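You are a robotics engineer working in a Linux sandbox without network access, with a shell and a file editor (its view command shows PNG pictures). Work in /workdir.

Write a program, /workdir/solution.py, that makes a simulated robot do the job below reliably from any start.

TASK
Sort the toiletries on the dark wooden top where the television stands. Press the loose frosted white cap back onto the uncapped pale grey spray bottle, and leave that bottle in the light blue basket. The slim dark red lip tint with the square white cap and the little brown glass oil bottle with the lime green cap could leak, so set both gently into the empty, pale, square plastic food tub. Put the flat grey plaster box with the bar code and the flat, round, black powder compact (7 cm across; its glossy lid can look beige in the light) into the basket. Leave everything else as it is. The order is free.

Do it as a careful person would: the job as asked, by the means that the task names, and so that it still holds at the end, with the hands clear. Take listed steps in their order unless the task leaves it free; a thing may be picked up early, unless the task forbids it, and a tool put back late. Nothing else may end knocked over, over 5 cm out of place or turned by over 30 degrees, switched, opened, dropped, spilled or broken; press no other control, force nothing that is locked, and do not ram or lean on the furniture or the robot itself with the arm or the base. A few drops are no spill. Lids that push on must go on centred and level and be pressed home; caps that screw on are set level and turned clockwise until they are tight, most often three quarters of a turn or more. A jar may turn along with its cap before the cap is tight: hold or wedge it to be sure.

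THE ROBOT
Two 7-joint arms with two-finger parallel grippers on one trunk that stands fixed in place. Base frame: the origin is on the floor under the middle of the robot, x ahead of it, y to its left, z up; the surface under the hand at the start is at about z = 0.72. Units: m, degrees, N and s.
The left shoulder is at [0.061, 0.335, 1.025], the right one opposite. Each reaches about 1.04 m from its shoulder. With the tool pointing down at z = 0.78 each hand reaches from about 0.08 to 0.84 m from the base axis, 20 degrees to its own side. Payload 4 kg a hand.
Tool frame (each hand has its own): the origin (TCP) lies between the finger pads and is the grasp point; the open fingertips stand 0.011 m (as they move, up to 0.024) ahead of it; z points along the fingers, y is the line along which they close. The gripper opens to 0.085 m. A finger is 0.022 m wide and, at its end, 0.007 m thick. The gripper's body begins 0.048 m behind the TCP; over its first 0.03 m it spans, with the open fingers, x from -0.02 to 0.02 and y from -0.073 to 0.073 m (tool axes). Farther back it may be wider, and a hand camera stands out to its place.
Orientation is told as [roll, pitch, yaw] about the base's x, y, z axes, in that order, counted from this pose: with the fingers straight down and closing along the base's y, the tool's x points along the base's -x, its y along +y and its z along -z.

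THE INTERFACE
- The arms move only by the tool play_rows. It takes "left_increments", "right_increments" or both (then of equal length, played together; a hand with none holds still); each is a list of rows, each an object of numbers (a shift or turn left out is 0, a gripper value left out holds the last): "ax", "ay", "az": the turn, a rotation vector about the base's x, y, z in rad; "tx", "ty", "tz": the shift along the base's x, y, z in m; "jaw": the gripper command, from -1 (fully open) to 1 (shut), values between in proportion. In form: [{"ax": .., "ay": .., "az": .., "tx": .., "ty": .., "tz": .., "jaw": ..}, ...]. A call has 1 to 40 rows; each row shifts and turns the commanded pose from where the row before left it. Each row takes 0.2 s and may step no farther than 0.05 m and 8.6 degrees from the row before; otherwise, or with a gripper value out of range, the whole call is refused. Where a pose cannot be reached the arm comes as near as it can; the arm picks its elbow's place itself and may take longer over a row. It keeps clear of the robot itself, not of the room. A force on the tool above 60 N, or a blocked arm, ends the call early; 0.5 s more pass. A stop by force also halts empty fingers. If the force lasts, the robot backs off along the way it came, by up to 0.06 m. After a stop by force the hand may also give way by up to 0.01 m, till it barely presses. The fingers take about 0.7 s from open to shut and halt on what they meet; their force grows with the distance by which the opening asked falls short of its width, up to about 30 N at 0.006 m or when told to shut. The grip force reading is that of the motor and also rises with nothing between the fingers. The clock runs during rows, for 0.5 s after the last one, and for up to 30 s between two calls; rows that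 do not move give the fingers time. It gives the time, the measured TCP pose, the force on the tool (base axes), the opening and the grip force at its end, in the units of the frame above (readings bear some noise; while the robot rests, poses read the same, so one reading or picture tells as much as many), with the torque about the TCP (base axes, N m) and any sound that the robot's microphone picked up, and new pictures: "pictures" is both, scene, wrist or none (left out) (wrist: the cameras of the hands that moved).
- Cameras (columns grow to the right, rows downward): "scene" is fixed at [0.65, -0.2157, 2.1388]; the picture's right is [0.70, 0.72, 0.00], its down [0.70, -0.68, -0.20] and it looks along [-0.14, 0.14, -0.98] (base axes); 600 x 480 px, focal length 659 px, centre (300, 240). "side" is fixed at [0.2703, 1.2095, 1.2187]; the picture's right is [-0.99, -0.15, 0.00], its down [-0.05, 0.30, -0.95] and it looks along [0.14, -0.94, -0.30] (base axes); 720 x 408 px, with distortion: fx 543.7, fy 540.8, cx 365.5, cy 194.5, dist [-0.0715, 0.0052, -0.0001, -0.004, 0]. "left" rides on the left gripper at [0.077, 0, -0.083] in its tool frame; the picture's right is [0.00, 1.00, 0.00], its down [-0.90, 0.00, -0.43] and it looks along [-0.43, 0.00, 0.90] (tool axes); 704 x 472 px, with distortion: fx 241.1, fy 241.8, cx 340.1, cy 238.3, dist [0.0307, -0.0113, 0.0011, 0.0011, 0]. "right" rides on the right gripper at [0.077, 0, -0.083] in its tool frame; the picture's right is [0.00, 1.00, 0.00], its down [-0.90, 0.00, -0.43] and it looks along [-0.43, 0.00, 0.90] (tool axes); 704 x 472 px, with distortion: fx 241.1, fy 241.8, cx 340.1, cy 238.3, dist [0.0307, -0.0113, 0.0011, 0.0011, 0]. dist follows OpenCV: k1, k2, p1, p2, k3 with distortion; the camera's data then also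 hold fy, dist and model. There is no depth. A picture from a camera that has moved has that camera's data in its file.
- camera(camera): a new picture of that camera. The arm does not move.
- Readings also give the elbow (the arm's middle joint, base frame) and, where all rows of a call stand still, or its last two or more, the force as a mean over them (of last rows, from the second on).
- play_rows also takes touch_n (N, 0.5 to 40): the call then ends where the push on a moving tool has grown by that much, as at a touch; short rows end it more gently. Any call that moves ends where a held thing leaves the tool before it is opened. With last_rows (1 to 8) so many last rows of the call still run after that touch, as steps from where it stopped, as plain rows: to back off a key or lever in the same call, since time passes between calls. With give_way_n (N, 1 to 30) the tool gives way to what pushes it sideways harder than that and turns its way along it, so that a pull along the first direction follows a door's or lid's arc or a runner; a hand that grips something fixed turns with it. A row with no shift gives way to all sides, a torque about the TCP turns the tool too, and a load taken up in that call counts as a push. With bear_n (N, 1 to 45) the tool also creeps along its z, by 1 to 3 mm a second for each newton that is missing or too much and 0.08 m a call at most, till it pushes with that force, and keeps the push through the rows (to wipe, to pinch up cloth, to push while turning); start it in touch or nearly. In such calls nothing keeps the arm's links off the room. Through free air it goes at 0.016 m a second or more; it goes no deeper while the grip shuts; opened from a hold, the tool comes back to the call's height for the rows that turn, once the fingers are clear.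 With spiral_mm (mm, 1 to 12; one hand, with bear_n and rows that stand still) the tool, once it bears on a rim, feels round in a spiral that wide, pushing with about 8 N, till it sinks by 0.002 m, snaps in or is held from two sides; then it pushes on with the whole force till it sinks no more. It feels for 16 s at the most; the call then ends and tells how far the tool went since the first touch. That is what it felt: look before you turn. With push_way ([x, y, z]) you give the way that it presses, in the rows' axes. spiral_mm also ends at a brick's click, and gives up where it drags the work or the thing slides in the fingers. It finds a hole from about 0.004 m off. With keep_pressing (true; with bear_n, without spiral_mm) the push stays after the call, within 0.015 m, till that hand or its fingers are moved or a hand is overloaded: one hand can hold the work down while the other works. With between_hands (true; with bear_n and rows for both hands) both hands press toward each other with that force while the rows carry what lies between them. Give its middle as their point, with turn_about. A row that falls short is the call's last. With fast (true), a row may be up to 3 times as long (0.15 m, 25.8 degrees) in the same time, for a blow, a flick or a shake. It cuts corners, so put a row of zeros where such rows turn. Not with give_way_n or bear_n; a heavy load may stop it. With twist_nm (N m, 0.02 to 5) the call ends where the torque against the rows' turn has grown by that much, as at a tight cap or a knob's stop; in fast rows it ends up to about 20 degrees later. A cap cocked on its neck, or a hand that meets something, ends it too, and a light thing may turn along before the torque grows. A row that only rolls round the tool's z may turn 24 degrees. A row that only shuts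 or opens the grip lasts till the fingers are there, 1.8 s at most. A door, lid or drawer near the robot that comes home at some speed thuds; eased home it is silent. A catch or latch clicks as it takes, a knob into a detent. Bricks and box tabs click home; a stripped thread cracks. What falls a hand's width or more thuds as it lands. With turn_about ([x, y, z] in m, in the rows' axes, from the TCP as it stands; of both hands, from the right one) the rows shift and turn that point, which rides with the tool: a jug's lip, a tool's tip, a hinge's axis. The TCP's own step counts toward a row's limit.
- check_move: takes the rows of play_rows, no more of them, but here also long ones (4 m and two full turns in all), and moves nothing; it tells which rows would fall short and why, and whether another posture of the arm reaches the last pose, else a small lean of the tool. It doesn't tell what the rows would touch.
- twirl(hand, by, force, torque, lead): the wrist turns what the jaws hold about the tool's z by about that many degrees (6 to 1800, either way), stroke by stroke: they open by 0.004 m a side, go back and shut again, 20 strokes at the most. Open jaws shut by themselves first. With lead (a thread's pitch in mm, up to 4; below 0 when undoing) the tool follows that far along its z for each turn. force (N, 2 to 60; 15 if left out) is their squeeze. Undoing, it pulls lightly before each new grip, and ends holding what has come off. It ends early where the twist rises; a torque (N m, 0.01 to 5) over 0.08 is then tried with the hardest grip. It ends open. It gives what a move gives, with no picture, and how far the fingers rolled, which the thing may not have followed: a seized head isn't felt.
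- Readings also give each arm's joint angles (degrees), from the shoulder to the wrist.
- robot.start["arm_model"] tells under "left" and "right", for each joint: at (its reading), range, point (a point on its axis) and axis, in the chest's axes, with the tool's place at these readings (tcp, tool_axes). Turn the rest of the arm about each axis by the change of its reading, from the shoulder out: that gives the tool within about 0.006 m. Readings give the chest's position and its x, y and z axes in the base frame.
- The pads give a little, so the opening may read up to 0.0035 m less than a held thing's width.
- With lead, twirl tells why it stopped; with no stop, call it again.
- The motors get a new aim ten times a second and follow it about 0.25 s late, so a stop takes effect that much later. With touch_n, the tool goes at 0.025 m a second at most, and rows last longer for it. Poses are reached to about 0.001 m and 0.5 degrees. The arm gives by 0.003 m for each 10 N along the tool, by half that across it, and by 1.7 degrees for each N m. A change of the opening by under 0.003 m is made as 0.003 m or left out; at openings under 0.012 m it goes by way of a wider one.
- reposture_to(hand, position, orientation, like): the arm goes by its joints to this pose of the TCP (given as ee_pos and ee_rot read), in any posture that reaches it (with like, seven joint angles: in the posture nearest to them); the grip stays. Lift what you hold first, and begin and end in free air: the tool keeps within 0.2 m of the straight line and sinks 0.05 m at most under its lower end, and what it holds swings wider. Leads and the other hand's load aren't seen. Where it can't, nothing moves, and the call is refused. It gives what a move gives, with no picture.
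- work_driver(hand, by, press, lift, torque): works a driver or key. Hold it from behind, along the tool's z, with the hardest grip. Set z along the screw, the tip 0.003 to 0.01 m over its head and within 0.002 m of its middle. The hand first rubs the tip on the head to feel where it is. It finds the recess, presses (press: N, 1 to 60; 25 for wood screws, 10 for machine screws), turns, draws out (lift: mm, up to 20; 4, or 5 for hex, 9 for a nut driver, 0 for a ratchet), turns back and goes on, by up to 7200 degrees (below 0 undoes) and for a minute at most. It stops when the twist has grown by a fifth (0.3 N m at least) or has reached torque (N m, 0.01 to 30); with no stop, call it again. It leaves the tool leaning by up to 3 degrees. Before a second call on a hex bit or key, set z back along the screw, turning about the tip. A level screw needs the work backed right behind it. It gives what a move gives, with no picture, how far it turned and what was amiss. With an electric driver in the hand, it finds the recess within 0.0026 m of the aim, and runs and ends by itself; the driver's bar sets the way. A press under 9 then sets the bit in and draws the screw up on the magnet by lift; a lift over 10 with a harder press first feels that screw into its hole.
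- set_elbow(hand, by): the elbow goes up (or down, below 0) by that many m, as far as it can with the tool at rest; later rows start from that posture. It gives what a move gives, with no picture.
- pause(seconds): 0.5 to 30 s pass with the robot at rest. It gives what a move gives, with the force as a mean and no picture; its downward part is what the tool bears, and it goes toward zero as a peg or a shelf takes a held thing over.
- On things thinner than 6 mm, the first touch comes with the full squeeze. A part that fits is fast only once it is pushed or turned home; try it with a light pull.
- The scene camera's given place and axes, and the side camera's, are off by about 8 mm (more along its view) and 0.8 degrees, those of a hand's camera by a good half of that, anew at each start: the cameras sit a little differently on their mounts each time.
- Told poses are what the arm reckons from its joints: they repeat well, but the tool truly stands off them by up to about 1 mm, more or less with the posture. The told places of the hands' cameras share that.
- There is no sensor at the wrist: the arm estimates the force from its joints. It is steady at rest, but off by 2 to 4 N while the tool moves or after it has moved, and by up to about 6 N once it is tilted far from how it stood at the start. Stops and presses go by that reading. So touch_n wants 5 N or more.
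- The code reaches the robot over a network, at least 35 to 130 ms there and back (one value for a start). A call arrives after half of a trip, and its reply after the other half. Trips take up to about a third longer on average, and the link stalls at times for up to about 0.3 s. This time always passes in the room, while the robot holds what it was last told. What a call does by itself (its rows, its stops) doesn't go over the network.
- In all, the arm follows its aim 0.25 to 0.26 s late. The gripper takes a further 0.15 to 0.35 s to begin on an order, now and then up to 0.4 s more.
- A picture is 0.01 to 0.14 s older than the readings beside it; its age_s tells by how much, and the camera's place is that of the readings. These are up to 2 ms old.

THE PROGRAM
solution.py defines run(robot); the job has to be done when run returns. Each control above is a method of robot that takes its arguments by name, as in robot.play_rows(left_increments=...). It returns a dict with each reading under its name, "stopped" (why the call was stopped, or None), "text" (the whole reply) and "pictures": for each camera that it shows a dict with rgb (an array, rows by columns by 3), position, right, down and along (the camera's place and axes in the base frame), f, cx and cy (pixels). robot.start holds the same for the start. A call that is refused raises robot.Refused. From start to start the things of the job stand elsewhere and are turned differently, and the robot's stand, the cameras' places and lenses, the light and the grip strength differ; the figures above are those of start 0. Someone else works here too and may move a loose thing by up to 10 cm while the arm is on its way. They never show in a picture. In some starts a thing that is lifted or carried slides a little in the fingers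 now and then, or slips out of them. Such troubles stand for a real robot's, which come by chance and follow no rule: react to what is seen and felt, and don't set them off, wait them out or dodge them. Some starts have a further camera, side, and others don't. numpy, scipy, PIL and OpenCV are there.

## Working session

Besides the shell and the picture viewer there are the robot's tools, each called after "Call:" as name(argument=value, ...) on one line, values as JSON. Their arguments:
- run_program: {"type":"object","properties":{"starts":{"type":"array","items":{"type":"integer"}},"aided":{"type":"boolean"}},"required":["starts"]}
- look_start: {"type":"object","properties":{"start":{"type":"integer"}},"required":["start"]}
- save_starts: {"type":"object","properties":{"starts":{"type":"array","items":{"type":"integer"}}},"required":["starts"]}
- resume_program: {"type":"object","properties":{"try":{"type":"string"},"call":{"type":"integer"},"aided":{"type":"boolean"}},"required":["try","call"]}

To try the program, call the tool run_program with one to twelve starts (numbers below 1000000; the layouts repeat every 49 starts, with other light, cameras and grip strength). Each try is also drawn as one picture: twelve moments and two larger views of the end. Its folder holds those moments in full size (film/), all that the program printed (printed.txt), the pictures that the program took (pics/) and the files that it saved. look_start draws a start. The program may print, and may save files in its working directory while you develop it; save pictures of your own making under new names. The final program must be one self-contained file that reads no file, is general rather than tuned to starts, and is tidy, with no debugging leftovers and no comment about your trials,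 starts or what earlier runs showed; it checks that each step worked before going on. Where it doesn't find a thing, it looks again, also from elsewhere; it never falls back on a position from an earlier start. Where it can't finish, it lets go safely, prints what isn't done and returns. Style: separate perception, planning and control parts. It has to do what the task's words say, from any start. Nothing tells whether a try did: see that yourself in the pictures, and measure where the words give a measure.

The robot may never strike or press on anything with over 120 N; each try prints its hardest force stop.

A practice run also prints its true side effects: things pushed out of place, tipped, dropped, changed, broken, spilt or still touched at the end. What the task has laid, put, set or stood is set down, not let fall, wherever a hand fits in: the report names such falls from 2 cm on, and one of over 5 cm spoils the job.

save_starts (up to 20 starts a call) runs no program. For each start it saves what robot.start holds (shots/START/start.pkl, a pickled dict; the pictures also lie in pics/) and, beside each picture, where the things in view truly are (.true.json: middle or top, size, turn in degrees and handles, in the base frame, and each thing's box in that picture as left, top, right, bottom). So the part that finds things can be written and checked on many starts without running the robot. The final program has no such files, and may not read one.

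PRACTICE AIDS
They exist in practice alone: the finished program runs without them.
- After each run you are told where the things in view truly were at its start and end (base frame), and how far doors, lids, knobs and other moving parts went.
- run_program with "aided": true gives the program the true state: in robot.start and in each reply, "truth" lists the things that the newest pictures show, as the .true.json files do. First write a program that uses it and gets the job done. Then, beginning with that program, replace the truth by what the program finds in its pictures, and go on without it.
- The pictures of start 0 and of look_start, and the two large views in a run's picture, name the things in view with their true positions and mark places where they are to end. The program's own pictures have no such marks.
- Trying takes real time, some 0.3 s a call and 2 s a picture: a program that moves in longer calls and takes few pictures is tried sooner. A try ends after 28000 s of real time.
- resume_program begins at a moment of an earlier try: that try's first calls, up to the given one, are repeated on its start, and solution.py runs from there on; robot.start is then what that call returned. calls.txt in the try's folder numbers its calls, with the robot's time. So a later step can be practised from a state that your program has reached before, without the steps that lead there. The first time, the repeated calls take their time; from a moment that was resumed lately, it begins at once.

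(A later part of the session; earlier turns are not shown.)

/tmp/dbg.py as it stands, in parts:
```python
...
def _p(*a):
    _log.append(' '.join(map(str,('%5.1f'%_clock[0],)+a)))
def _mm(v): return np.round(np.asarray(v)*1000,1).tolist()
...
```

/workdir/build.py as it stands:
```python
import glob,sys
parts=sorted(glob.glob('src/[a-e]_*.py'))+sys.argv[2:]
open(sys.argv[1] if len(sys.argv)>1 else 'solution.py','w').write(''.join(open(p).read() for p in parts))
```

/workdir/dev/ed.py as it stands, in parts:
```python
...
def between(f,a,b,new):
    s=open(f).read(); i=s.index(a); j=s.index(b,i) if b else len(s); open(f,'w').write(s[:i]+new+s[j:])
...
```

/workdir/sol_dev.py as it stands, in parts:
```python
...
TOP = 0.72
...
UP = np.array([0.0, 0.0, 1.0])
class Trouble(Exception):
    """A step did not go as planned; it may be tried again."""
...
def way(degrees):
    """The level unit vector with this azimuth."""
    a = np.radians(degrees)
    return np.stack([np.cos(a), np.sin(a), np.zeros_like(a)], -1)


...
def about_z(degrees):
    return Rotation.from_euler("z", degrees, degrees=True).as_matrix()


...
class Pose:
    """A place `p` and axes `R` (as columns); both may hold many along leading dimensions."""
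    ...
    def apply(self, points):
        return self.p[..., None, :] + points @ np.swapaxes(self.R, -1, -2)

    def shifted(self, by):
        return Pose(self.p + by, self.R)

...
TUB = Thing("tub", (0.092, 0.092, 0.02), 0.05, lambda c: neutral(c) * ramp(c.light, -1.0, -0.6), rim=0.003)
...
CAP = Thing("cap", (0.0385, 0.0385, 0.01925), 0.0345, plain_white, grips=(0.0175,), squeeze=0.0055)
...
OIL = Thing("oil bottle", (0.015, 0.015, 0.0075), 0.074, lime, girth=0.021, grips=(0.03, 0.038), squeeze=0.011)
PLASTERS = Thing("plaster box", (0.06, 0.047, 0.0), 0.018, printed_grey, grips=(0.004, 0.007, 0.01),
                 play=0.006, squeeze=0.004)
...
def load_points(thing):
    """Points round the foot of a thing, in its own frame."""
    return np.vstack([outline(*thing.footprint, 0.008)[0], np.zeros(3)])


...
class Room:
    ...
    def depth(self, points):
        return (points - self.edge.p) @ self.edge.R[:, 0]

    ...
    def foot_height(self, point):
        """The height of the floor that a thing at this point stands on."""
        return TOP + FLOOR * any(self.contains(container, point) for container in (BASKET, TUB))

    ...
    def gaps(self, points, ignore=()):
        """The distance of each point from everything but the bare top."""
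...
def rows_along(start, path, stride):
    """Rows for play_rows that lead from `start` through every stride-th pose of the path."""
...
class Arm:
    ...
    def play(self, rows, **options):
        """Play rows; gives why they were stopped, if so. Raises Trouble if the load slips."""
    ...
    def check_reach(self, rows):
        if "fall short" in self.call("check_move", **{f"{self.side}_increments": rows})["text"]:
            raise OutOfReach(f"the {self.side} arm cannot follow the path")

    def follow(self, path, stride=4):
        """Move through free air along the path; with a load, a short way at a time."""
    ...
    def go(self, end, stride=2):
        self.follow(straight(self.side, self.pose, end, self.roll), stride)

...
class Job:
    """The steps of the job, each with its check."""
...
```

Call:
run_program(starts=[0,100,102,11,105], aided=true)

```text
start 0: the program ran to its end; ended at 189 s after 169 calls; force stops 0; side effects: oil vial was dropped, not set down; picture: runs/025_start0/film.png
truly, at the start (base frame, m): face mist bottle middle [0.48, -0.199, 0.779], turned 30.0 degrees; lip tint middle [0.433, -0.029, 0.757], turned -65.0 degrees; food box middle [0.574, 0.371, 0.745], turned 168.0 degrees; hair oil bottle middle [0.56, 0.12, 0.755], turned -90.0 degrees; powder compact middle [0.475, 0.087, 0.725], turned -103.0 degrees; plastic basket middle [0.46, -0.117, 0.774], turned -103.0 degrees; plaster box middle [0.422, -0.412, 0.729], turned -40.0 degrees; face mist bottle button middle [0.48, -0.199, 0.848], slid to -0.0 (shut 0.0, open 0.005); television middle [0.676, -0.265, 0.925], turned -90.0 degrees; body scrub tube middle [0.438, -0.18, 0.782], turned -171.0 degrees; day cream tube middle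 [0.406, -0.153, 0.78], turned 161.0 degrees; baby shoe middle [0.482, -0.12, 0.774]; face wash tube middle [0.412, -0.12, 0.782], turned 140.0 degrees; face mist bottle cap middle [0.52, -0.29, 0.738], turned -90.0 degrees; baby shoe middle [0.491, -0.062, 0.774]; lip tint cap middle [0.433, -0.029, 0.803], turned -65.0 degrees
truly, at the end (base frame, m): face mist bottle middle [0.48, -0.199, 0.779], turned 30.0 degrees; lip tint middle [0.433, -0.03, 0.757], turned -69.0 degrees; food box middle [0.574, 0.371, 0.745], turned 168.0 degrees; hair oil bottle middle [0.559, 0.12, 0.755], turned -78.0 degrees; powder compact middle [0.475, 0.087, 0.725], turned -103.0 degrees; plastic basket middle [0.46, -0.117, 0.774], turned -103.0 degrees; plaster box middle [0.422, -0.412, 0.729], turned -40.0 degrees; face mist bottle button middle [0.48, -0.199, 0.848], slid to -0.0 (shut 0.0, open 0.005); television middle [0.676, -0.265, 0.925], turned -90.0 degrees; body scrub tube middle [0.438, -0.18, 0.782], turned -171.0 degrees; baby shoe middle [0.482, -0.12, 0.774]; face mist bottle cap middle [0.516, -0.292, 0.738], turned -86.0 degrees; day cream tube middle [0.406, -0.153, 0.78], turned 161.0 degrees; face wash tube middle [0.412, -0.12, 0.782], turned 140.0 degrees; face mask box middle [0.481, -0.129, 0.74], turned -103.0 degrees; baby shoe middle [0.491, -0.062, 0.774]
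truly, parts that move: face mist bottle button slides from 0 (shut) to 5 (open) mm: -0 at the start, -0 to -0 on the way, -0 at the end; pill box lid turns from 0 (shut) to 105 (open) degrees: -0 at the start, -0 to -0 on the way, -0 at the end; powder compact lid turns from 0 (shut) to 110 (open) degrees: -0 at the start, -0 to -0 on the way, -0 at the end; television power button slides from 0 (shut) to 2 (open) mm: -0 at the start, -0 to -0 on the way, -0 at the end; floss box lid turns from 0 (shut) to 105 (open) degrees: -0 at the start, -0 to -0 on the way, -0 at the end; earbud case lid turns from 0 (shut) to 105 (open) degrees: -0 at the start, -0 to -0 on the way, -0 at the end
lip tint 0.06 lean 0 [(0.0101, 0.1, ([-0.4, 0.2, 34.0], 0)), ([-0.4, 0.2, 34.0], 0), ([-0.4, 0.2, 34.0], 0), ([-0.4, 0.2, 34.0], 0)] pic 28
oil bottle 0.09 lean -10 [(0.0096, 0.0, ([0.7, -3.3, 35.0], 0)), ([-0.3, -2.3, 35.0], 0), ([-0.3, -2.3, 35.0], 0), ([-0.3, -2.3, 35.0], 0)] pic 39
cap 0.025 lean 0 [(0.0331, 0.2, ([-4.6, -2.7, 18.0], 0)), ([-4.6, -2.7, 18.0], 0), ([-4.6, -2.7, 18.0], 0), ([-4.6, -2.7, 18.0], 0)] pic 50
t=189 hooks  []

start 100: the program ran to its end; ended at 154 s after 162 calls; force stops 0; side effects: none; picture: runs/025_start100/film.png
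truly, at the start (base frame, m): face mist bottle middle [0.553, -0.056, 0.779], turned -15.0 degrees; lip tint middle [0.639, 0.098, 0.757], turned -110.0 degrees; food box middle [0.889, 0.192, 0.745], turned -172.0 degrees; hair oil bottle middle [0.834, 0.113, 0.755], turned -135.0 degrees; powder compact middle [0.878, 0.358, 0.725], turned -109.0 degrees; plastic basket middle [0.596, 0.016, 0.774], turned -148.0 degrees; plaster box middle [0.361, -0.165, 0.729], turned -85.0 degrees; face mist bottle button middle [0.553, -0.056, 0.848], slid to -0.0 (shut 0.0, open 0.005); television middle [0.645, -0.241, 0.925], turned -135.0 degrees; body scrub tube middle [0.536, -0.012, 0.782], turned 144.0 degrees; day cream tube middle [0.533, 0.029, 0.78], turned 116.0 degrees; face mist bottle cap middle [0.516, -0.148, 0.738], turned -135.0 degrees; face wash tube middle [0.56, 0.048, 0.782], turned 95.0 degrees; pill box lid middle [0.407, -0.16, 0.732], turned to -0.0 degrees (shut 0.0, open 105.0); baby shoe middle [0.61, -0.001, 0.774]; paper slip middle [0.453, -0.122, 0.72], its own corners [[0.463, -0.072, 0.72], [0.405, -0.138, 0.72], [0.443, -0.171, 0.72], [0.5, -0.105, 0.72]], 100% lying open
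truly, at the end (base frame, m): face mist bottle middle [0.553, -0.056, 0.779], turned -15.0 degrees; lip tint middle [0.639, 0.099, 0.757], turned -111.0 degrees; food box middle [0.889, 0.192, 0.745], turned -172.0 degrees; hair oil bottle middle [0.834, 0.113, 0.755], turned -131.0 degrees; powder compact middle [0.878, 0.358, 0.725], turned -109.0 degrees; plastic basket middle [0.596, 0.016, 0.774], turned -148.0 degrees; plaster box middle [0.361, -0.165, 0.729], turned -85.0 degrees; face mist bottle button middle [0.553, -0.056, 0.848], slid to -0.0 (shut 0.0, open 0.005); body scrub tube middle [0.536, -0.012, 0.782], turned 144.0 degrees; day cream tube middle [0.533, 0.029, 0.78], turned 116.0 degrees; face wash tube middle [0.56, 0.048, 0.782], turned 95.0 degrees; baby shoe middle [0.61, -0.001, 0.774]; body scrub tube cap middle [0.536, -0.012, 0.732], turned 144.0 degrees; face mist bottle cap middle [0.515, -0.149, 0.738], turned -141.0 degrees; day cream tube cap middle [0.533, 0.029, 0.732], turned 116.0 degrees; face mask box middle [0.602, -0.007, 0.74], turned -148.0 degrees
truly, parts that move: face mist bottle button slides from 0 (shut) to 5 (open) mm: -0 at the start, -0 to -0 on the way, -0 at the end; pill box lid turns from 0 (shut) to 105 (open) degrees: -0 at the start, -0 to -0 on the way, -0 at the end; earbud case lid turns from 0 (shut) to 105 (open) degrees: -0 at the start, -0 to -0 on the way, -0 at the end; television power button slides from 0 (shut) to 2 (open) mm: -0 at the start, -0 to -0 on the way, -0 at the end; powder compact lid turns from 0 (shut) to 110 (open) degrees: -0 at the start, -0 to -0 on the way, -0 at the end; floss box lid turns from 0 (shut) to 105 (open) degrees: -0 at the start, -0 to -0 on the way, -0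 at the end
lip tint 0.025 lean 24 [(0.0099, 0.1, ([0.4, 1.7, 34.0], 0)), ([0.4, 1.7, 34.0], 0), ([0.4, 1.7, 34.0], 0), ([0.4, 1.7, 34.0], 0)] pic 28
oil bottle 0.04 lean 31 [(0.0099, 0.0, ([-0.6, 1.3, 35.0], 0)), ([-0.6, 1.3, 35.0], 0), ([-0.6, 1.3, 35.0], 0), ([-0.6, 1.3, 35.0], 0)] pic 39
cap 0.025 lean 0 [(0.0328, 0.0, ([-0.5, -0.1, 18.0], 0)), ([-0.5, -0.1, 18.0], 0), ([-0.5, -0.1, 18.0], 0), ([-0.5, -0.1, 18.0], 0)] pic 50
t=154 hooks  []

start 102: the program ran to its end; ended at 152 s after 159 calls; force stops 0; side effects: oil vial was dropped, not set down; picture: runs/025_start102/film.png
truly, at the start (base frame, m): face mist bottle middle [0.517, -0.092, 0.779], turned -15.0 degrees; lip tint middle [0.604, 0.062, 0.757], turned -110.0 degrees; food box middle [0.838, 0.211, 0.745], turned 81.0 degrees; hair oil bottle middle [0.799, 0.078, 0.755], turned -135.0 degrees; powder compact middle [0.689, 0.142, 0.725], turned 139.0 degrees; plastic basket middle [0.561, -0.019, 0.774], turned -148.0 degrees; plaster box middle [0.326, -0.201, 0.729], turned -85.0 degrees; face mist bottle button middle [0.517, -0.092, 0.848], slid to -0.0 (shut 0.0, open 0.005); television middle [0.609, -0.277, 0.925], turned -135.0 degrees; body scrub tube middle [0.5, -0.048, 0.782], turned 144.0 degrees; day cream tube middle [0.497, -0.006, 0.78], turned 116.0 degrees; face mist bottle cap middle [0.481, -0.184, 0.738], turned -135.0 degrees; face wash tube middle [0.525, 0.012, 0.782], turned 95.0 degrees; baby shoe middle [0.574, -0.036, 0.774]; pill box lid middle [0.371, -0.196, 0.732], turned to -0.0 degrees (shut 0.0, open 105.0); paper slip middle [0.417, -0.157, 0.72], its own corners [[0.427, -0.107, 0.72], [0.369, -0.174, 0.72], [0.407, -0.207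, 0.72], [0.465, -0.14, 0.72]], 100% lying open
truly, at the end (base frame, m): face mist bottle middle [0.517, -0.092, 0.779], turned -15.0 degrees; lip tint middle [0.604, 0.062, 0.757], turned -101.0 degrees; food box middle [0.838, 0.211, 0.745], turned 81.0 degrees; hair oil bottle middle [0.799, 0.078, 0.755], turned -136.0 degrees; powder compact middle [0.689, 0.142, 0.725], turned 139.0 degrees; plastic basket middle [0.561, -0.019, 0.774], turned -148.0 degrees; plaster box middle [0.326, -0.201, 0.729], turned -85.0 degrees; face mist bottle button middle [0.517, -0.092, 0.848], slid to -0.0 (shut 0.0, open 0.005); television middle [0.609, -0.277, 0.925], turned -135.0 degrees; body scrub tube middle [0.5, -0.048, 0.782], turned 144.0 degrees; face mist bottle cap middle [0.481, -0.184, 0.738], turned -135.0 degrees; day cream tube middle [0.497, -0.006, 0.78], turned 116.0 degrees; baby shoe middle [0.574, -0.036, 0.774]; paper slip middle [0.417, -0.157, 0.72], its own corners [[0.427, -0.107, 0.72], [0.369, -0.174, 0.72], [0.407, -0.207, 0.72], [0.465, -0.14, 0.72]], 100% lying open; floss box lid middle [0.461, -0.271, 0.733], turned to -0.0 degrees (shut 0.0, open 105.0); pill box lid middle [0.371, -0.196, 0.732], turned to -0.0 degrees (shut 0.0, open 105.0)
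truly, parts that move: face mist bottle button slides from 0 (shut) to 5 (open) mm: -0 at the start, -0 to -0 on the way, -0 at the end; pill box lid turns from 0 (shut) to 105 (open) degrees: -0 at the start, -0 to -0 on the way, -0 at the end; powder compact lid turns from 0 (shut) to 110 (open) degrees: -0 at the start, -0 to -0 on the way, -0 at the end; television power button slides from 0 (shut) to 2 (open) mm: -0 at the start, -0 to -0 on the way, -0 at the end; floss box lid turns from 0 (shut) to 105 (open) degrees: -0 at the start, -0 to -0 on the way, -0 at the end; earbud case lid turns from 0 (shut) to 105 (open) degrees: -0 at the start, -0 to -0 on the way, -0 at the end
lip tint 0.09 lean 16 [(0.0099, 0.0, ([0.9, -0.2, 34.0], 0)), ([0.9, -0.2, 34.0], 0), ([0.9, -0.2, 34.0], 0), ([0.9, -0.2, 34.0], 0)] pic 27
oil bottle 0.09 lean 31 [(0.0093, 0.0, ([-0.4, 0.2, 35.0], 0)), ([-0.4, 0.2, 35.0], 0), ([-0.4, 0.2, 35.0], 0), ([-0.4, 0.2, 35.0], 0)] pic 38
cap 0.04 lean 0 [(0.0329, 0.1, ([0.1, 0.9, 18.0], 0)), ([0.1, 0.9, 18.0], 0), ([0.1, 0.9, 18.0], 0), ([0.1, 0.9, 18.0], 0)] pic 49
t=152 hooks  []

start 11: the program ran to its end; ended at 159 s after 154 calls; force stops 0; side effects: none; picture: runs/025_start11/film.png
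truly, at the start (base frame, m): face mist bottle middle [0.481, 0.401, 0.779], turned 30.0 degrees; lip tint middle [0.433, 0.571, 0.757], turned -65.0 degrees; food box middle [0.57, 0.879, 0.745], turned -58.0 degrees; hair oil bottle middle [0.56, 0.72, 0.755], turned -90.0 degrees; powder compact middle [0.448, 0.711, 0.725], turned 154.0 degrees; plastic basket middle [0.461, 0.483, 0.774], turned -103.0 degrees; plaster box middle [0.423, 0.188, 0.729], turned -40.0 degrees; face mist bottle button middle [0.481, 0.401, 0.848], slid to -0.0 (shut 0.0, open 0.005); day cream tube middle [0.406, 0.447, 0.78], turned 161.0 degrees; lip tint cap middle [0.433, 0.571, 0.803], turned -65.0 degrees; face wash tube middle [0.413, 0.48, 0.782], turned 140.0 degrees; battery pack middle [0.508, 0.158, 0.728], turned -86.0 degrees; body scrub tube middle [0.438, 0.42, 0.782], turned -171.0 degrees; coat button middle [0.55, 0.079, 0.722], turned -90.0 degrees; earbud case lid middle [0.597, 0.046, 0.738], turned to -0.0 degrees (shut 0.0, open 105.0); finger ring middle [0.559, 0.107, 0.723], turned -90.0 degrees
truly, at the end (base frame, m): face mist bottle middle [0.481, 0.401, 0.779], turned 30.0 degrees; lip tint middle [0.433, 0.571, 0.757], turned -63.0 degrees; food box middle [0.57, 0.879, 0.745], turned -58.0 degrees; hair oil bottle middle [0.56, 0.719, 0.755], turned -84.0 degrees; powder compact middle [0.448, 0.711, 0.725], turned 154.0 degrees; plastic basket middle [0.461, 0.483, 0.774], turned -103.0 degrees; plaster box middle [0.423, 0.188, 0.729], turned -40.0 degrees; face mist bottle button middle [0.481, 0.401, 0.848], slid to -0.0 (shut 0.0, open 0.005); body scrub tube middle [0.438, 0.42, 0.782], turned -171.0 degrees; day cream tube middle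 [0.406, 0.447, 0.78], turned 161.0 degrees; baby shoe middle [0.482, 0.48, 0.774]; face wash tube middle [0.413, 0.48, 0.782], turned 140.0 degrees; television middle [0.677, 0.335, 0.925], turned -90.0 degrees; face mist bottle cap middle [0.52, 0.31, 0.738], turned -91.0 degrees; body scrub tube cap middle [0.438, 0.42, 0.732], turned -171.0 degrees; face mask box middle [0.481, 0.471, 0.74], turned -103.0 degrees
truly, parts that move: face mist bottle button slides from 0 (shut) to 5 (open) mm: -0 at the start, -0 to -0 on the way, -0 at the end; earbud case lid turns from 0 (shut) to 105 (open) degrees: -0 at the start, -0 to -0 on the way, -0 at the end; pill box lid turns from 0 (shut) to 105 (open) degrees: -0 at the start, -0 to -0 on the way, -0 at the end; floss box lid turns from 0 (shut) to 105 (open) degrees: -0 at the start, -0 to -0 on the way, -0 at the end; powder compact lid turns from 0 (shut) to 110 (open) degrees: -0 at the start, -0 to -0 on the way, -0 at the end; television power button slides from 0 (shut) to 2 (open) mm: -0 at the start, -0 to -0 on the way, -0 at the end
lip tint 0.09 lean 16 [(0.01, 0.0, ([-0.5, -0.8, 34.0], 0)), ([-0.5, -0.8, 34.0], 0), ([-0.5, -0.8, 34.0], 0), ([-0.5, -0.8, 34.0], 0)] pic 27
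oil bottle 0.025 lean -20 [(0.0144, 15.6, ([1.5, -1.7, 35.0], 0)), ([0.5, -1.7, 35.0], 0), ([0.5, -1.7, 35.0], 0), ([0.5, -1.7, 35.0], 0)] pic 38
cap 0.04 lean 0 [(0.0333, 0.0, ([-0.2, 0.5, 18.0], 0)), ([-0.2, 0.5, 18.0], 0), ([-0.2, 0.5, 18.0], 0), ([-0.2, 0.5, 18.0], 0)] pic 49
t=159 hooks  []

start 105: the program ran to its end; ended at 168 s after 171 calls; force stops 0; side effects: oil vial was dropped, not set down; picture: runs/025_start105/film.png
truly, at the start (base frame, m): face mist bottle middle [0.517, -0.091, 0.779], turned -15.0 degrees; lip tint middle [0.604, 0.062, 0.757], turned -110.0 degrees; food box middle [0.847, 0.265, 0.745], turned -113.0 degrees; hair oil bottle middle [0.799, 0.078, 0.755], turned -135.0 degrees; powder compact middle [0.682, 0.155, 0.725], turned -48.0 degrees; plastic basket middle [0.561, -0.019, 0.774], turned -148.0 degrees; plaster box middle [0.326, -0.201, 0.729], turned -85.0 degrees; face mist bottle button middle [0.517, -0.091, 0.848], slid to -0.0 (shut 0.0, open 0.005); television middle [0.609, -0.277, 0.925], turned -135.0 degrees; body scrub tube middle [0.5, -0.048, 0.782], turned 144.0 degrees; day cream tube middle [0.497, -0.006, 0.78], turned 116.0 degrees; face wash tube middle [0.525, 0.012, 0.782], turned 95.0 degrees; lip tint cap middle [0.604, 0.062, 0.803], turned -110.0 degrees; baby shoe middle [0.574, -0.036, 0.774]; face mist bottle cap middle [0.481, -0.184, 0.738], turned -135.0 degrees; body scrub tube cap middle [0.5, -0.048, 0.732], turned 144.0 degrees
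truly, at the end (base frame, m): face mist bottle middle [0.517, -0.091, 0.779], turned -15.0 degrees; lip tint middle [0.603, 0.062, 0.757], turned -106.0 degrees; food box middle [0.847, 0.265, 0.745], turned -113.0 degrees; hair oil bottle middle [0.799, 0.078, 0.755], turned -134.0 degrees; powder compact middle [0.682, 0.155, 0.725], turned -48.0 degrees; plastic basket middle [0.561, -0.019, 0.774], turned -148.0 degrees; plaster box middle [0.326, -0.201, 0.729], turned -85.0 degrees; face mist bottle button middle [0.517, -0.091, 0.848], slid to -0.0 (shut 0.0, open 0.005); television middle [0.609, -0.277, 0.925], turned -135.0 degrees; body scrub tube middle [0.5, -0.048, 0.782], turned 144.0 degrees; face mist bottle cap middle [0.48, -0.185, 0.738], turned -135.0 degrees; day cream tube middle [0.497, -0.006, 0.78], turned 116.0 degrees; baby shoe middle [0.574, -0.036, 0.774]; paper slip middle [0.417, -0.157, 0.72], its own corners [[0.427, -0.107, 0.72], [0.369, -0.174, 0.72], [0.407, -0.206, 0.72], [0.465, -0.14, 0.72]], 100% lying open; floss box lid middle [0.461, -0.271, 0.733], turned to -0.0 degrees (shut 0.0, open 105.0); pill box lid middle [0.371, -0.196, 0.732], turned to -0.0 degrees (shut 0.0, open 105.0)
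truly, parts that move: face mist bottle button slides from 0 (shut) to 5 (open) mm: -0 at the start, -0 to -0 on the way, -0 at the end; pill box lid turns from 0 (shut) to 105 (open) degrees: -0 at the start, -0 to -0 on the way, -0 at the end; powder compact lid turns from 0 (shut) to 110 (open) degrees: -0 at the start, -0 to -0 on the way, -0 at the end; television power button slides from 0 (shut) to 2 (open) mm: -0 at the start, -0 to -0 on the way, -0 at the end; floss box lid turns from 0 (shut) to 105 (open) degrees: -0 at the start, -0 to -0 on the way, -0 at the end; earbud case lid turns from 0 (shut) to 105 (open) degrees: -0 at the start, -0 to -0 on the way, -0 at the end
lip tint 0.09 lean 24 [(0.01, 0.1, ([-1.3, 0.2, 34.0], 0)), ([-1.3, 0.2, 34.0], 0), ([-1.3, 0.2, 34.0], 0), ([-1.3, 0.2, 34.0], 0)] pic 27
oil bottle 0.09 lean 31 [(0.0104, 0.1, ([0.3, 1.4, 35.0], 0)), ([0.3, 1.4, 35.0], 0), ([0.3, 1.4, 35.0], 0), ([0.3, 1.4, 35.0], 0)] pic 42
cap 0.025 lean 0 [(0.0332, 0.0, ([0.0, -0.6, 18.0], 0)), ([0.0, -0.6, 18.0], 0), ([0.0, -0.6, 18.0], 0), ([0.0, -0.6, 18.0], 0)] pic 53
t=168 hooks  []
```

```bash
cd /workdir; cat > /tmp/e1.py <<'EOF'
from dev.ed import *
between(D,'    def follow(self','    def go(self','''    def follow(self, path, stride=4):
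        """Move through free air along the path; with a load, slowly and a short way at a time."""
        stride, count = (min(stride, 2), 5) if self.hold else (stride, 40)
        rows = rows_along(self.pose, path, stride)
        for i in range(0, len(rows), count):
            if i % 40 == 0:
                self.check_reach(rows[i:i + 40])
            if stopped := self.play(rows[i:i + count]):
                raise Trouble(f"the {self.side} arm was stopped: {stopped}")

''')
EOF
python /tmp/e1.py
cat > dev/exp_move.py <<'EOF'

def _shift(room,thing):
    rng=np.random.default_rng(int(1e5*abs(room.things[thing].p[0])))
    pose=room.things[thing]
    for _ in range(300):
        p=Pose(pose.p+rng.uniform(0.03,0.1)*way(rng.uniform(0,360)),about_z(pose.yaw+rng.uniform(-30,30)))
        foot=p.shifted(0.01*UP).apply(load_points(thing))
        if room.gaps(foot,(thing,)).min()>0.004 and room.depth(foot).min()>0.005 and room.foot_height(p.p)==TOP:
            room.things[thing]=p; _p('SHIFT',thing.name,_mm(p.p-pose.p)); return
_done=set(); _take=Job.take
def _take2(s,thing):
    if thing not in _done and thing in (CAP,OIL,PLASTERS): _done.add(thing); _shift(s.room,thing)
    arm=_take(s,thing)
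    if thing is OIL and TUB not in _done: _done.add(TUB); _shift(s.room,TUB)
    return arm
Job.take=_take2
EOF
cat dev/debug.py dev/exp_move.py > /tmp/dbg.py; python build.py solution.py /tmp/dbg.py; python build.py sol_dev.py; python -c "import solution"
```

```text
(no output)
```

Call:
run_program(starts=[107,108,110,114,133], aided=true)

```text
start 107: the program ran to its end; ended at 324 s after 370 calls; force stops 0; side effects: none; picture: runs/026_start107/film.png
truly, at the start (base frame, m): face mist bottle middle [0.482, -0.056, 0.779], turned -15.0 degrees; lip tint middle [0.569, 0.098, 0.757], turned -110.0 degrees; food box middle [0.755, 0.264, 0.745], turned 65.0 degrees; hair oil bottle middle [0.764, 0.113, 0.755], turned -135.0 degrees; powder compact middle [0.665, 0.141, 0.725], turned -82.0 degrees; plastic basket middle [0.526, 0.016, 0.774], turned -148.0 degrees; plaster box middle [0.291, -0.165, 0.729], turned -85.0 degrees; television middle [0.574, -0.241, 0.925], turned -135.0 degrees; face mist bottle button middle [0.482, -0.056, 0.848], slid to -0.0 (shut 0.0, open 0.005); body scrub tube middle [0.465, -0.012, 0.782], turned 144.0 degrees; lip tint cap middle [0.569, 0.098, 0.803], turned -110.0 degrees; day cream tube middle [0.462, 0.029, 0.78], turned 116.0 degrees; baby shoe middle [0.539, -0.001, 0.774]; face wash tube middle [0.489, 0.048, 0.782], turned 95.0 degrees; face mist bottle cap middle [0.445, -0.148, 0.738], turned -135.0 degrees; baby shoe middle [0.586, 0.033, 0.774]
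truly, at the end (base frame, m): face mist bottle middle [0.482, -0.056, 0.779], turned -15.0 degrees; lip tint middle [0.748, 0.283, 0.757], turned -1.0 degrees; food box middle [0.755, 0.264, 0.745], turned 64.0 degrees; hair oil bottle middle [0.761, 0.247, 0.758], turned -6.0 degrees; powder compact middle [0.568, -0.005, 0.8], turned -176.0 degrees; plastic basket middle [0.526, 0.016, 0.774], turned -148.0 degrees; plaster box middle [0.584, -0.007, 0.82], turned 35.0 degrees; face mist bottle button middle [0.482, -0.057, 0.848], slid to -0.0 (shut 0.0, open 0.005); face mist bottle cap middle [0.482, -0.057, 0.843], turned -95.0 degrees; body scrub tube middle [0.465, -0.012, 0.782], turned 144.0 degrees; day cream tube middle [0.462, 0.029, 0.78], turned 116.0 degrees; pill box lid middle [0.336, -0.16, 0.732], turned to -0.0 degrees (shut 0.0, open 105.0); pill box middle [0.336, -0.161, 0.724], turned -157.0 degrees; paper slip middle [0.382, -0.122, 0.72], its own corners [[0.392, -0.072, 0.72], [0.334, -0.138, 0.72], [0.372, -0.171, 0.72], [0.43, -0.105, 0.72]], 100% lying open; face wash tube middle [0.49, 0.048, 0.782], turned 95.0 degrees; television middle [0.574, -0.241, 0.925], turned -135.0 degrees
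truly, parts that move: face mist bottle button slides from 0 (shut) to 5 (open) mm: -0 at the start, -0 to -0 on the way, -0 at the end; pill box lid turns from 0 (shut) to 105 (open) degrees: -0 at the start, -0 to -0 on the way, -0 at the end; powder compact lid turns from 0 (shut) to 110 (open) degrees: -0 at the start, -0 to -0 on the way, -0 at the end; television power button slides from 0 (shut) to 2 (open) mm: -0 at the start, -0 to -0 on the way, -0 at the end; floss box lid turns from 0 (shut) to 105 (open) degrees: -0 at the start, -0 to -0 on the way, -0 at the end
The bottle is capped and all four things are in their containers.
t=324 hooks T []

start 108: the program ran to its end; ended at 417 s after 420 calls; force stops 0; side effects: none; picture: runs/026_start108/film.png
truly, at the start (base frame, m): face mist bottle middle [0.517, -0.021, 0.779], turned -15.0 degrees; lip tint middle [0.604, 0.133, 0.757], turned -110.0 degrees; food box middle [0.878, 0.424, 0.745], turned 63.0 degrees; hair oil bottle middle [0.799, 0.148, 0.755], turned -135.0 degrees; powder compact middle [0.834, 0.284, 0.725], turned 115.0 degrees; plastic basket middle [0.561, 0.051, 0.774], turned -148.0 degrees; plaster box middle [0.326, -0.13, 0.729], turned -85.0 degrees; face mist bottle button middle [0.517, -0.021, 0.848], slid to -0.0 (shut 0.0, open 0.005); television middle [0.609, -0.206, 0.925], turned -135.0 degrees; body scrub tube middle [0.5, 0.023, 0.782], turned 144.0 degrees; day cream tube middle [0.497, 0.065, 0.78], turned 116.0 degrees; lip tint cap middle [0.604, 0.133, 0.803], turned -110.0 degrees; pill box lid middle [0.371, -0.125, 0.732], turned to -0.0 degrees (shut 0.0, open 105.0); face wash tube middle [0.525, 0.083, 0.782], turned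 95.0 degrees; face mist bottle cap middle [0.481, -0.113, 0.738], turned -135.0 degrees; pill box middle [0.372, -0.125, 0.724], turned -157.0 degrees
truly, at the end (base frame, m): face mist bottle middle [0.518, -0.021, 0.779], turned -15.0 degrees; lip tint middle [0.885, 0.406, 0.757], turned -160.0 degrees; food box middle [0.878, 0.424, 0.745], turned 63.0 degrees; hair oil bottle middle [0.871, 0.443, 0.758], turned -95.0 degrees; powder compact middle [0.612, 0.04, 0.801], turned 33.0 degrees; plastic basket middle [0.561, 0.051, 0.774], turned -148.0 degrees; plaster box middle [0.615, 0.025, 0.82], turned 33.0 degrees; face mist bottle button middle [0.518, -0.021, 0.848], slid to -0.0 (shut 0.0, open 0.005); face mist bottle cap middle [0.518, -0.021, 0.843], turned -102.0 degrees; pill box lid middle [0.371, -0.125, 0.732], turned to -0.0 degrees (shut 0.0, open 105.0); pill box middle [0.372, -0.125, 0.724], turned -157.0 degrees; body scrub tube middle [0.5, 0.023, 0.782], turned 144.0 degrees; paper slip middle [0.417, -0.086, 0.72], its own corners [[0.427, -0.037, 0.72], [0.369, -0.103, 0.72], [0.407, -0.136, 0.72], [0.465, -0.069, 0.72]], 100% lying open; day cream tube middle [0.497, 0.065, 0.78], turned 116.0 degrees; battery pack middle [0.365, -0.212, 0.728], turned -131.0 degrees; television middle [0.609, -0.206, 0.925], turned -135.0 degrees
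truly, parts that move: face mist bottle button slides from 0 (shut) to 5 (open) mm: -0 at the start, -0 to -0 on the way, -0 at the end; pill box lid turns from 0 (shut) to 105 (open) degrees: -0 at the start, -0 to -0 on the way, -0 at the end; powder compact lid turns from 0 (shut) to 110 (open) degrees: -0 at the start, -0 to -0 on the way, -0 at the end; television power button slides from 0 (shut) to 2 (open) mm: -0 at the start, -0 to -0 on the way, -0 at the end; floss box lid turns from 0 (shut) to 105 (open) degrees: -0 at the start, -0 to -0 on the way, -0 at the end; earbud case lid turns from 0 (shut) to 105 (open) degrees: -0 at the start, -0 to -0 on the way, -0 at the end
The bottle is capped and all four things are in their containers.
t=417 hooks T ['172.8 !! Trouble the oil bottle slipped in the fingers']

start 110: the program ran to its end; ended at 326 s after 336 calls; force stops 0; side effects: none; picture: runs/026_start110/film.png
truly, at the start (base frame, m): face mist bottle middle [0.481, 0.351, 0.779], turned 30.0 degrees; lip tint middle [0.433, 0.521, 0.757], turned -65.0 degrees; food box middle [0.515, 0.922, 0.745], turned -64.0 degrees; hair oil bottle middle [0.56, 0.67, 0.755], turned -90.0 degrees; powder compact middle [0.448, 0.676, 0.725], turned -113.0 degrees; plastic basket middle [0.461, 0.433, 0.774], turned -103.0 degrees; plaster box middle [0.423, 0.138, 0.729], turned -40.0 degrees; face mist bottle button middle [0.481, 0.351, 0.848], slid to -0.0 (shut 0.0, open 0.005); lip tint cap middle [0.433, 0.521, 0.803], turned -65.0 degrees; pill box lid middle [0.451, 0.174, 0.732], turned to -0.0 degrees (shut 0.0, open 105.0); battery pack middle [0.508, 0.108, 0.728], turned -86.0 degrees; pill box middle [0.451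, 0.174, 0.724], turned -112.0 degrees; face wash tube middle [0.413, 0.43, 0.782], turned 140.0 degrees; day cream tube middle [0.406, 0.397, 0.78], turned 161.0 degrees; coat button middle [0.55, 0.029, 0.722], turned -90.0 degrees; body scrub tube middle [0.438, 0.37, 0.782], turned -171.0 degrees
truly, at the end (base frame, m): face mist bottle middle [0.481, 0.351, 0.779], turned 30.0 degrees; lip tint middle [0.521, 0.94, 0.757], turned -130.0 degrees; food box middle [0.515, 0.922, 0.745], turned -64.0 degrees; hair oil bottle middle [0.508, 0.905, 0.758], turned 96.0 degrees; powder compact middle [0.507, 0.455, 0.8], turned 119.0 degrees; plastic basket middle [0.461, 0.433, 0.774], turned -103.0 degrees; plaster box middle [0.513, 0.431, 0.82], turned -103.0 degrees; face mist bottle button middle [0.481, 0.351, 0.848], slid to -0.0 (shut 0.0, open 0.005); face wash tube middle [0.413, 0.43, 0.782], turned 140.0 degrees; face mist bottle cap middle [0.481, 0.351, 0.843], turned -90.0 degrees; powder compact lid middle [0.511, 0.455, 0.809], turned to -0.0 degrees (shut 0.0, open 110.0); day cream tube middle [0.406, 0.397, 0.78], turned 161.0 degrees; baby shoe middle [0.491, 0.488, 0.774]; baby shoe middle [0.482, 0.431, 0.774]; body scrub tube middle [0.438, 0.37, 0.782], turned -171.0 degrees; soap box middle [0.484, 0.487, 0.74], turned -13.0 degrees
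truly, parts that move: face mist bottle button slides from 0 (shut) to 5 (open) mm: -0 at the start, -0 to -0 on the way, -0 at the end; pill box lid turns from 0 (shut) to 105 (open) degrees: -0 at the start, -0 to -0 on the way, -0 at the end; earbud case lid turns from 0 (shut) to 105 (open) degrees: -0 at the start, -0 to -0 on the way, -0 at the end; floss box lid turns from 0 (shut) to 105 (open) degrees: -0 at the start, -0 to -0 on the way, -0 at the end; powder compact lid turns from 0 (shut) to 110 (open) degrees: -0 at the start, -0 to -0 on the way, -0 at the end; television power button slides from 0 (shut) to 2 (open) mm: -0 at the start, -0 to -0 on the way, -0 at the end
The bottle is capped and all four things are in their containers.
t=326 hooks T []

start 114: the program ran to its end; ended at 349 s after 358 calls; force stops 0; side effects: none; picture: runs/026_start114/film.png
truly, at the start (base frame, m): face mist bottle middle [0.482, -0.056, 0.779], turned -15.0 degrees; lip tint middle [0.569, 0.098, 0.757], turned -110.0 degrees; food box middle [0.863, 0.361, 0.745], turned -176.0 degrees; hair oil bottle middle [0.764, 0.113, 0.755], turned -135.0 degrees; powder compact middle [0.693, 0.248, 0.725], turned 171.0 degrees; plastic basket middle [0.526, 0.016, 0.774], turned -148.0 degrees; plaster box middle [0.291, -0.165, 0.729], turned -85.0 degrees; television middle [0.574, -0.241, 0.925], turned -135.0 degrees; face mist bottle button middle [0.482, -0.056, 0.848], slid to -0.0 (shut 0.0, open 0.005); lip tint cap middle [0.569, 0.098, 0.803], turned -110.0 degrees; body scrub tube middle [0.465, -0.012, 0.782], turned 144.0 degrees; face mist bottle cap middle [0.446, -0.148, 0.738], turned -135.0 degrees; face wash tube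 middle [0.489, 0.048, 0.782], turned 95.0 degrees; floss box lid middle [0.425, -0.235, 0.733], turned to -0.0 degrees (shut 0.0, open 105.0); day cream tube middle [0.462, 0.029, 0.78], turned 116.0 degrees; baby shoe middle [0.539, -0.001, 0.774]
truly, at the end (base frame, m): face mist bottle middle [0.482, -0.057, 0.779], turned -15.0 degrees; lip tint middle [0.875, 0.376, 0.757], turned 179.0 degrees; food box middle [0.863, 0.361, 0.745], turned -176.0 degrees; hair oil bottle middle [0.851, 0.348, 0.758], turned -95.0 degrees; powder compact middle [0.57, -0.004, 0.8], turned 79.0 degrees; plastic basket middle [0.526, 0.016, 0.774], turned -148.0 degrees; plaster box middle [0.579, -0.011, 0.82], turned 33.0 degrees; face mist bottle button middle [0.482, -0.057, 0.848], slid to -0.0 (shut 0.0, open 0.005); face mist bottle cap middle [0.482, -0.057, 0.843], turned -95.0 degrees; body scrub tube middle [0.465, -0.012, 0.782], turned 144.0 degrees; day cream tube middle [0.462, 0.029, 0.78], turned 116.0 degrees; pill box lid middle [0.336, -0.16, 0.732], turned to -0.0 degrees (shut 0.0, open 105.0); pill box middle [0.336, -0.161, 0.724], turned -157.0 degrees; paper slip middle [0.382, -0.122, 0.72], its own corners [[0.392, -0.072, 0.72], [0.334, -0.138, 0.72], [0.372, -0.171, 0.72], [0.43, -0.105, 0.72]], 100% lying open; face wash tube middle [0.49, 0.048, 0.782], turned 95.0 degrees; television middle [0.574, -0.241, 0.925], turned -135.0 degrees
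truly, parts that move: face mist bottle button slides from 0 (shut) to 5 (open) mm: -0 at the start, -0 to -0 on the way, -0 at the end; floss box lid turns from 0 (shut) to 105 (open) degrees: -0 at the start, -0 to -0 on the way, -0 at the end; pill box lid turns from 0 (shut) to 105 (open) degrees: -0 at the start, -0 to -0 on the way, -0 at the end; powder compact lid turns from 0 (shut) to 110 (open) degrees: -0 at the start, -0 to -0 on the way, -0 at the end; television power button slides from 0 (shut) to 2 (open) mm: -0 at the start, -0 to -0 on the way, -0 at the end
The bottle is capped and all four things are in their containers.
t=349 hooks T []

start 133: the program ran to its end; ended at 369 s after 384 calls; force stops 0; side effects: none; picture: runs/026_start133/film.png
truly, at the start (base frame, m): face mist bottle middle [0.68, -0.199, 0.779], turned 30.0 degrees; lip tint middle [0.633, -0.029, 0.757], turned -65.0 degrees; food box middle [0.639, 0.426, 0.745], turned -127.0 degrees; hair oil bottle middle [0.76, 0.12, 0.755], turned -90.0 degrees; powder compact middle [0.777, 0.239, 0.725], turned -12.0 degrees; plastic basket middle [0.66, -0.117, 0.774], turned -103.0 degrees; plaster box middle [0.622, -0.412, 0.729], turned -40.0 degrees; face mist bottle button middle [0.68, -0.199, 0.848], slid to -0.0 (shut 0.0, open 0.005); day cream tube middle [0.606, -0.153, 0.78], turned 161.0 degrees; face wash tube middle [0.612, -0.12, 0.782], turned 140.0 degrees; body scrub tube middle [0.638, -0.18, 0.782], turned -171.0 degrees; lip tint cap middle [0.633, -0.029, 0.803], turned -65.0 degrees; baby shoe middle [0.682, -0.12, 0.774]; baby shoe middle [0.691, -0.062, 0.774]; face mask box middle [0.681, -0.129, 0.74], turned -103.0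 degrees
truly, at the end (base frame, m): face mist bottle middle [0.681, -0.199, 0.779], turned 30.0 degrees; lip tint middle [0.657, 0.43, 0.757], turned 80.0 degrees; food box middle [0.639, 0.426, 0.745], turned -127.0 degrees; hair oil bottle middle [0.622, 0.425, 0.758], turned -145.0 degrees; powder compact middle [0.705, -0.103, 0.8], turned -74.0 degrees; plastic basket middle [0.66, -0.117, 0.774], turned -103.0 degrees; plaster box middle [0.717, -0.104, 0.82], turned -103.0 degrees; day cream tube middle [0.606, -0.153, 0.78], turned 161.0 degrees; face wash tube middle [0.612, -0.12, 0.782], turned 140.0 degrees; face mist bottle button middle [0.681, -0.199, 0.848], slid to -0.0 (shut 0.0, open 0.005); face mist bottle cap middle [0.681, -0.199, 0.843], turned -40.0 degrees; body scrub tube middle [0.638, -0.18, 0.782], turned -171.0 degrees; lid middle [0.622, 0.425, 0.79], turned -145.0 degrees; body scrub tube cap middle [0.638, -0.18, 0.732], turned -171.0 degrees; baby shoe middle [0.681, -0.12, 0.774]; powder compact lid middle [0.709, -0.104, 0.809], turned to -0.0 degrees (shut 0.0, open 110.0)
truly, parts that move: face mist bottle button slides from 0 (shut) to 5 (open) mm: -0 at the start, -0 to -0 on the way, -0 at the end; pill box lid turns from 0 (shut) to 105 (open) degrees: -0 at the start, -0 to -0 on the way, -0 at the end; television power button slides from 0 (shut) to 2 (open) mm: -0 at the start, -0 to -0 on the way, -0 at the end; powder compact lid turns from 0 (shut) to 110 (open) degrees: -0 at the start, -0 to -0 on the way, -0 at the end; floss box lid turns from 0 (shut) to 105 (open) degrees: -0 at the start, -0 to -0 on the way, -0 at the end; earbud case lid turns from 0 (shut) to 105 (open) degrees: -0 at the start, -0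 to -0 on the way, -0 at the end
The bottle is capped and all four things are in their containers.
t=369 hooks T []
```

```bash
cd /workdir; grep -h SHIFT runs/026*/log.txt | cut -c7- | tr '\n' ';'; echo; awk '$1>160 && $1<185' runs/026_start108/log.txt | cut -c1-170; python -m dev.summ 'runs/026*' | cut -c1-300; python -m dev.shoes 'runs/026*'
```

```text
SHIFT cap [-65.5, 29.6, 0.0];SHIFT oil bottle [20.1, 61.5, 0.0];SHIFT tub [57.8, 64.5, 0.0];SHIFT plaster box [-26.6, -18.2, 0.0];SHIFT cap [-29.5, -18.1, 0.0];SHIFT oil bottle [51.1, 35.4, 0.0];SHIFT tub [35.9, -79.7, 0.0];SHIFT plaster box [-22.8, -28.1, 0.0];SHIFT cap [-57.6, 0.4, 0.0];SHIFT oil bottle [-17.7, 27.0, 0.0];SHIFT tub [-31.3, 39.7, 0.0];SHIFT plaster box [26.5, 94.8, 0.0];SHIFT cap [41.8, 9.1, 0.0];SHIFT oil bottle [41.3, 2.2, 0.0];SHIFT tub [-61.6, -65.6, 0.0];SHIFT plaster box [-20.4, -28.4, 0.0];SHIFT cap [-54.0, -9.6, 0.0];SHIFT oil bottle [-3.2, 53.6, 0.0];SHIFT tub [35.8, 80.3, 0.0];SHIFT plaster box [-0.3, -56.5, 0.0];
160.4 confirm#30 oil bottle True 1.00 1.00 err [-1.6, 0.1, 2.0] tilt 0
164.3   lower 0.8287 False l [0.7928, 0.1554, 0.8289] h-59 l31 q[6, 48, 55] F[1.3, -0.2, 0.4] o0.0367/0
164.3 confirm#31 oil bottle True 1.00 1.00 err [-1.4, -0.5, 2.0] tilt 0
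167.8   lower 0.7806 False l [0.7932, 0.156, 0.7814] h-59 l31 q[6, 43, 57] F[1.0, -0.6, -0.2] o0.0367/0
167.8 confirm#32 oil bottle True 0.98 1.00 err [-0.9, -0.6, 2.0] tilt 0
169.3   grip l [0.7932, 0.1561, 0.7816] h-59 l31 q[6, 43, 57] F[1.1, -0.6, -0.1] o0.0200/33
169.3 confirm#33 oil bottle True 1.00 1.00 err [-0.3, -1.4, 2.0] tilt 0
169.3 SHIFT tub [35.9, -79.7, 0.0]
172.8 !! Trouble the oil bottle slipped in the fingers
172.8   in hand#34 err [-0.8, -1.1, 22.7] tilt 1 seen 0.00 [0.0, 0.0, 20.0]
175.5   lower 0.7937 True l [0.7937, 0.155, 0.8022] h-60 l31 q[6, 46, 56] F[1.2, -1.2, 1.3] o0.0143/20
026_start107 direct [] ['confirm#16 cap False 0.03 0.00 err [-69.1, 28.1, -0.7]', 'confirm#19 cap False 0.20 0.25 err [-64.9, 28.6, -0.7]', 'confirm#25 oil bottle False 0.13 0.00 err [17.3, 60.5,', 'confirm#28 oil bottle False 0.06 0.00 err [16.7, 57.9,', 'confirm#33 tub False 0.05 1.00 err [59.8, 6
026_start108 hook ['[-0.8,-1.1,22.7]t1 s0.00[0.0,0.0,20.0]', '[0.2,0.1,4.1]t1 s1.00[-0.0,-0.0,-4.7]'] ['confirm#17 cap False 0.22 0.00 err [-32.6, -21.1, -0.7', 'confirm#20 cap False 0.15 0.00 err [-34.0, -19.5, -0.7', 'confirm#26 oil bottle False 0.09 0.00 err [47.8, 35.0,', 'confirm#29 oil bottle 
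026_start110 direct ['[0.2,-0.8,-3.7]t1 s0.67[0.0,0.0,2.8]'] ['confirm#17 cap False 0.17 0.00 err [-55.8, -5.8, -0.7]', 'confirm#20 cap False 0.12 0.00 err [-56.6, -0.4, -0.8]', 'confirm#26 oil bottle False 0.12 0.00 err [-15.4, 32.0', 'confirm#29 oil bottle False 0.06 0.00 err [-16.3, 26.1', 'confi
026_start114 direct ['[0.7,0.1,-4.5]t1 s1.00[-0.1,-0.1,-0.6]', '[1.6,-0.2,-3.7]t1 s1.00[0.0,-0.1,0.4]', '[1.2,0.9,-4.9]t1 s1.00[-0.0,0.0,-0.1]', '[-0.5,0.5,-4.6]t1 s1.00[-0.0,0.1,0.1]'] ['confirm#16 cap False 0.03 0.00 err [45.2, 7.2, -0.7] t', 'confirm#19 cap False 0.05 0.00 err [41.0, 7.9, -0.7] t
026_start133 direct ['[0.2,0.3,3.2]t2 s0.97[0.0,-0.0,-2.2]', '[0.4,0.1,5.7]t0 s0.84[0.1,-0.0,-7.3]'] ['confirm#18 cap False 0.09 0.00 err [-56.5, -8.2, -0.7]', 'confirm#21 cap False 0.15 0.43 err [-59.8, -8.1, -0.7]', 'confirm#27 oil bottle False 0.16 0.00 err [-4.3, 52.6,', 'confirm#30 oil bottle F
026_start107 | [' 1mm  +0°', ' 0mm  +0°'] | powd plan-touch 13 F final 0.8  [25.0, -45.5] | plas plan-touch -5 T final 0.82  [36.6, -43.4]
026_start108 | [' 2mm  +1°', ' 1mm  -2°'] | powd plan-touch 12 F final 0.802  [37.0, -42.5] | plas plan-touch  2 T final 0.82  [32.7, -44.6]
026_start110 | [' 1mm  +0°', ' 0mm  -1°'] | powd plan-touch 12 F final 0.801  [32.2, -46.2] | plas plan-touch  2 T final 0.82  [10.0, -55.5]
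026_start114 | [' 1mm  +0°', ' 0mm  +0°'] | powd plan-touch 13 F final 0.801  [27.8, -46.4] | plas plan-touch -3 T final 0.82  [30.9, -44.9]
026_start133 | [' 0mm  -1°', ' 1mm  +0°'] | powd plan-touch 13 F final 0.801  [23.9, -42.8] | plas plan-touch -2 T final 0.82  [14.9, -71.7]
```

```bash
cd /workdir; python -m dev.pic runs/026_start108 33 34
```

```text
(no output)
```

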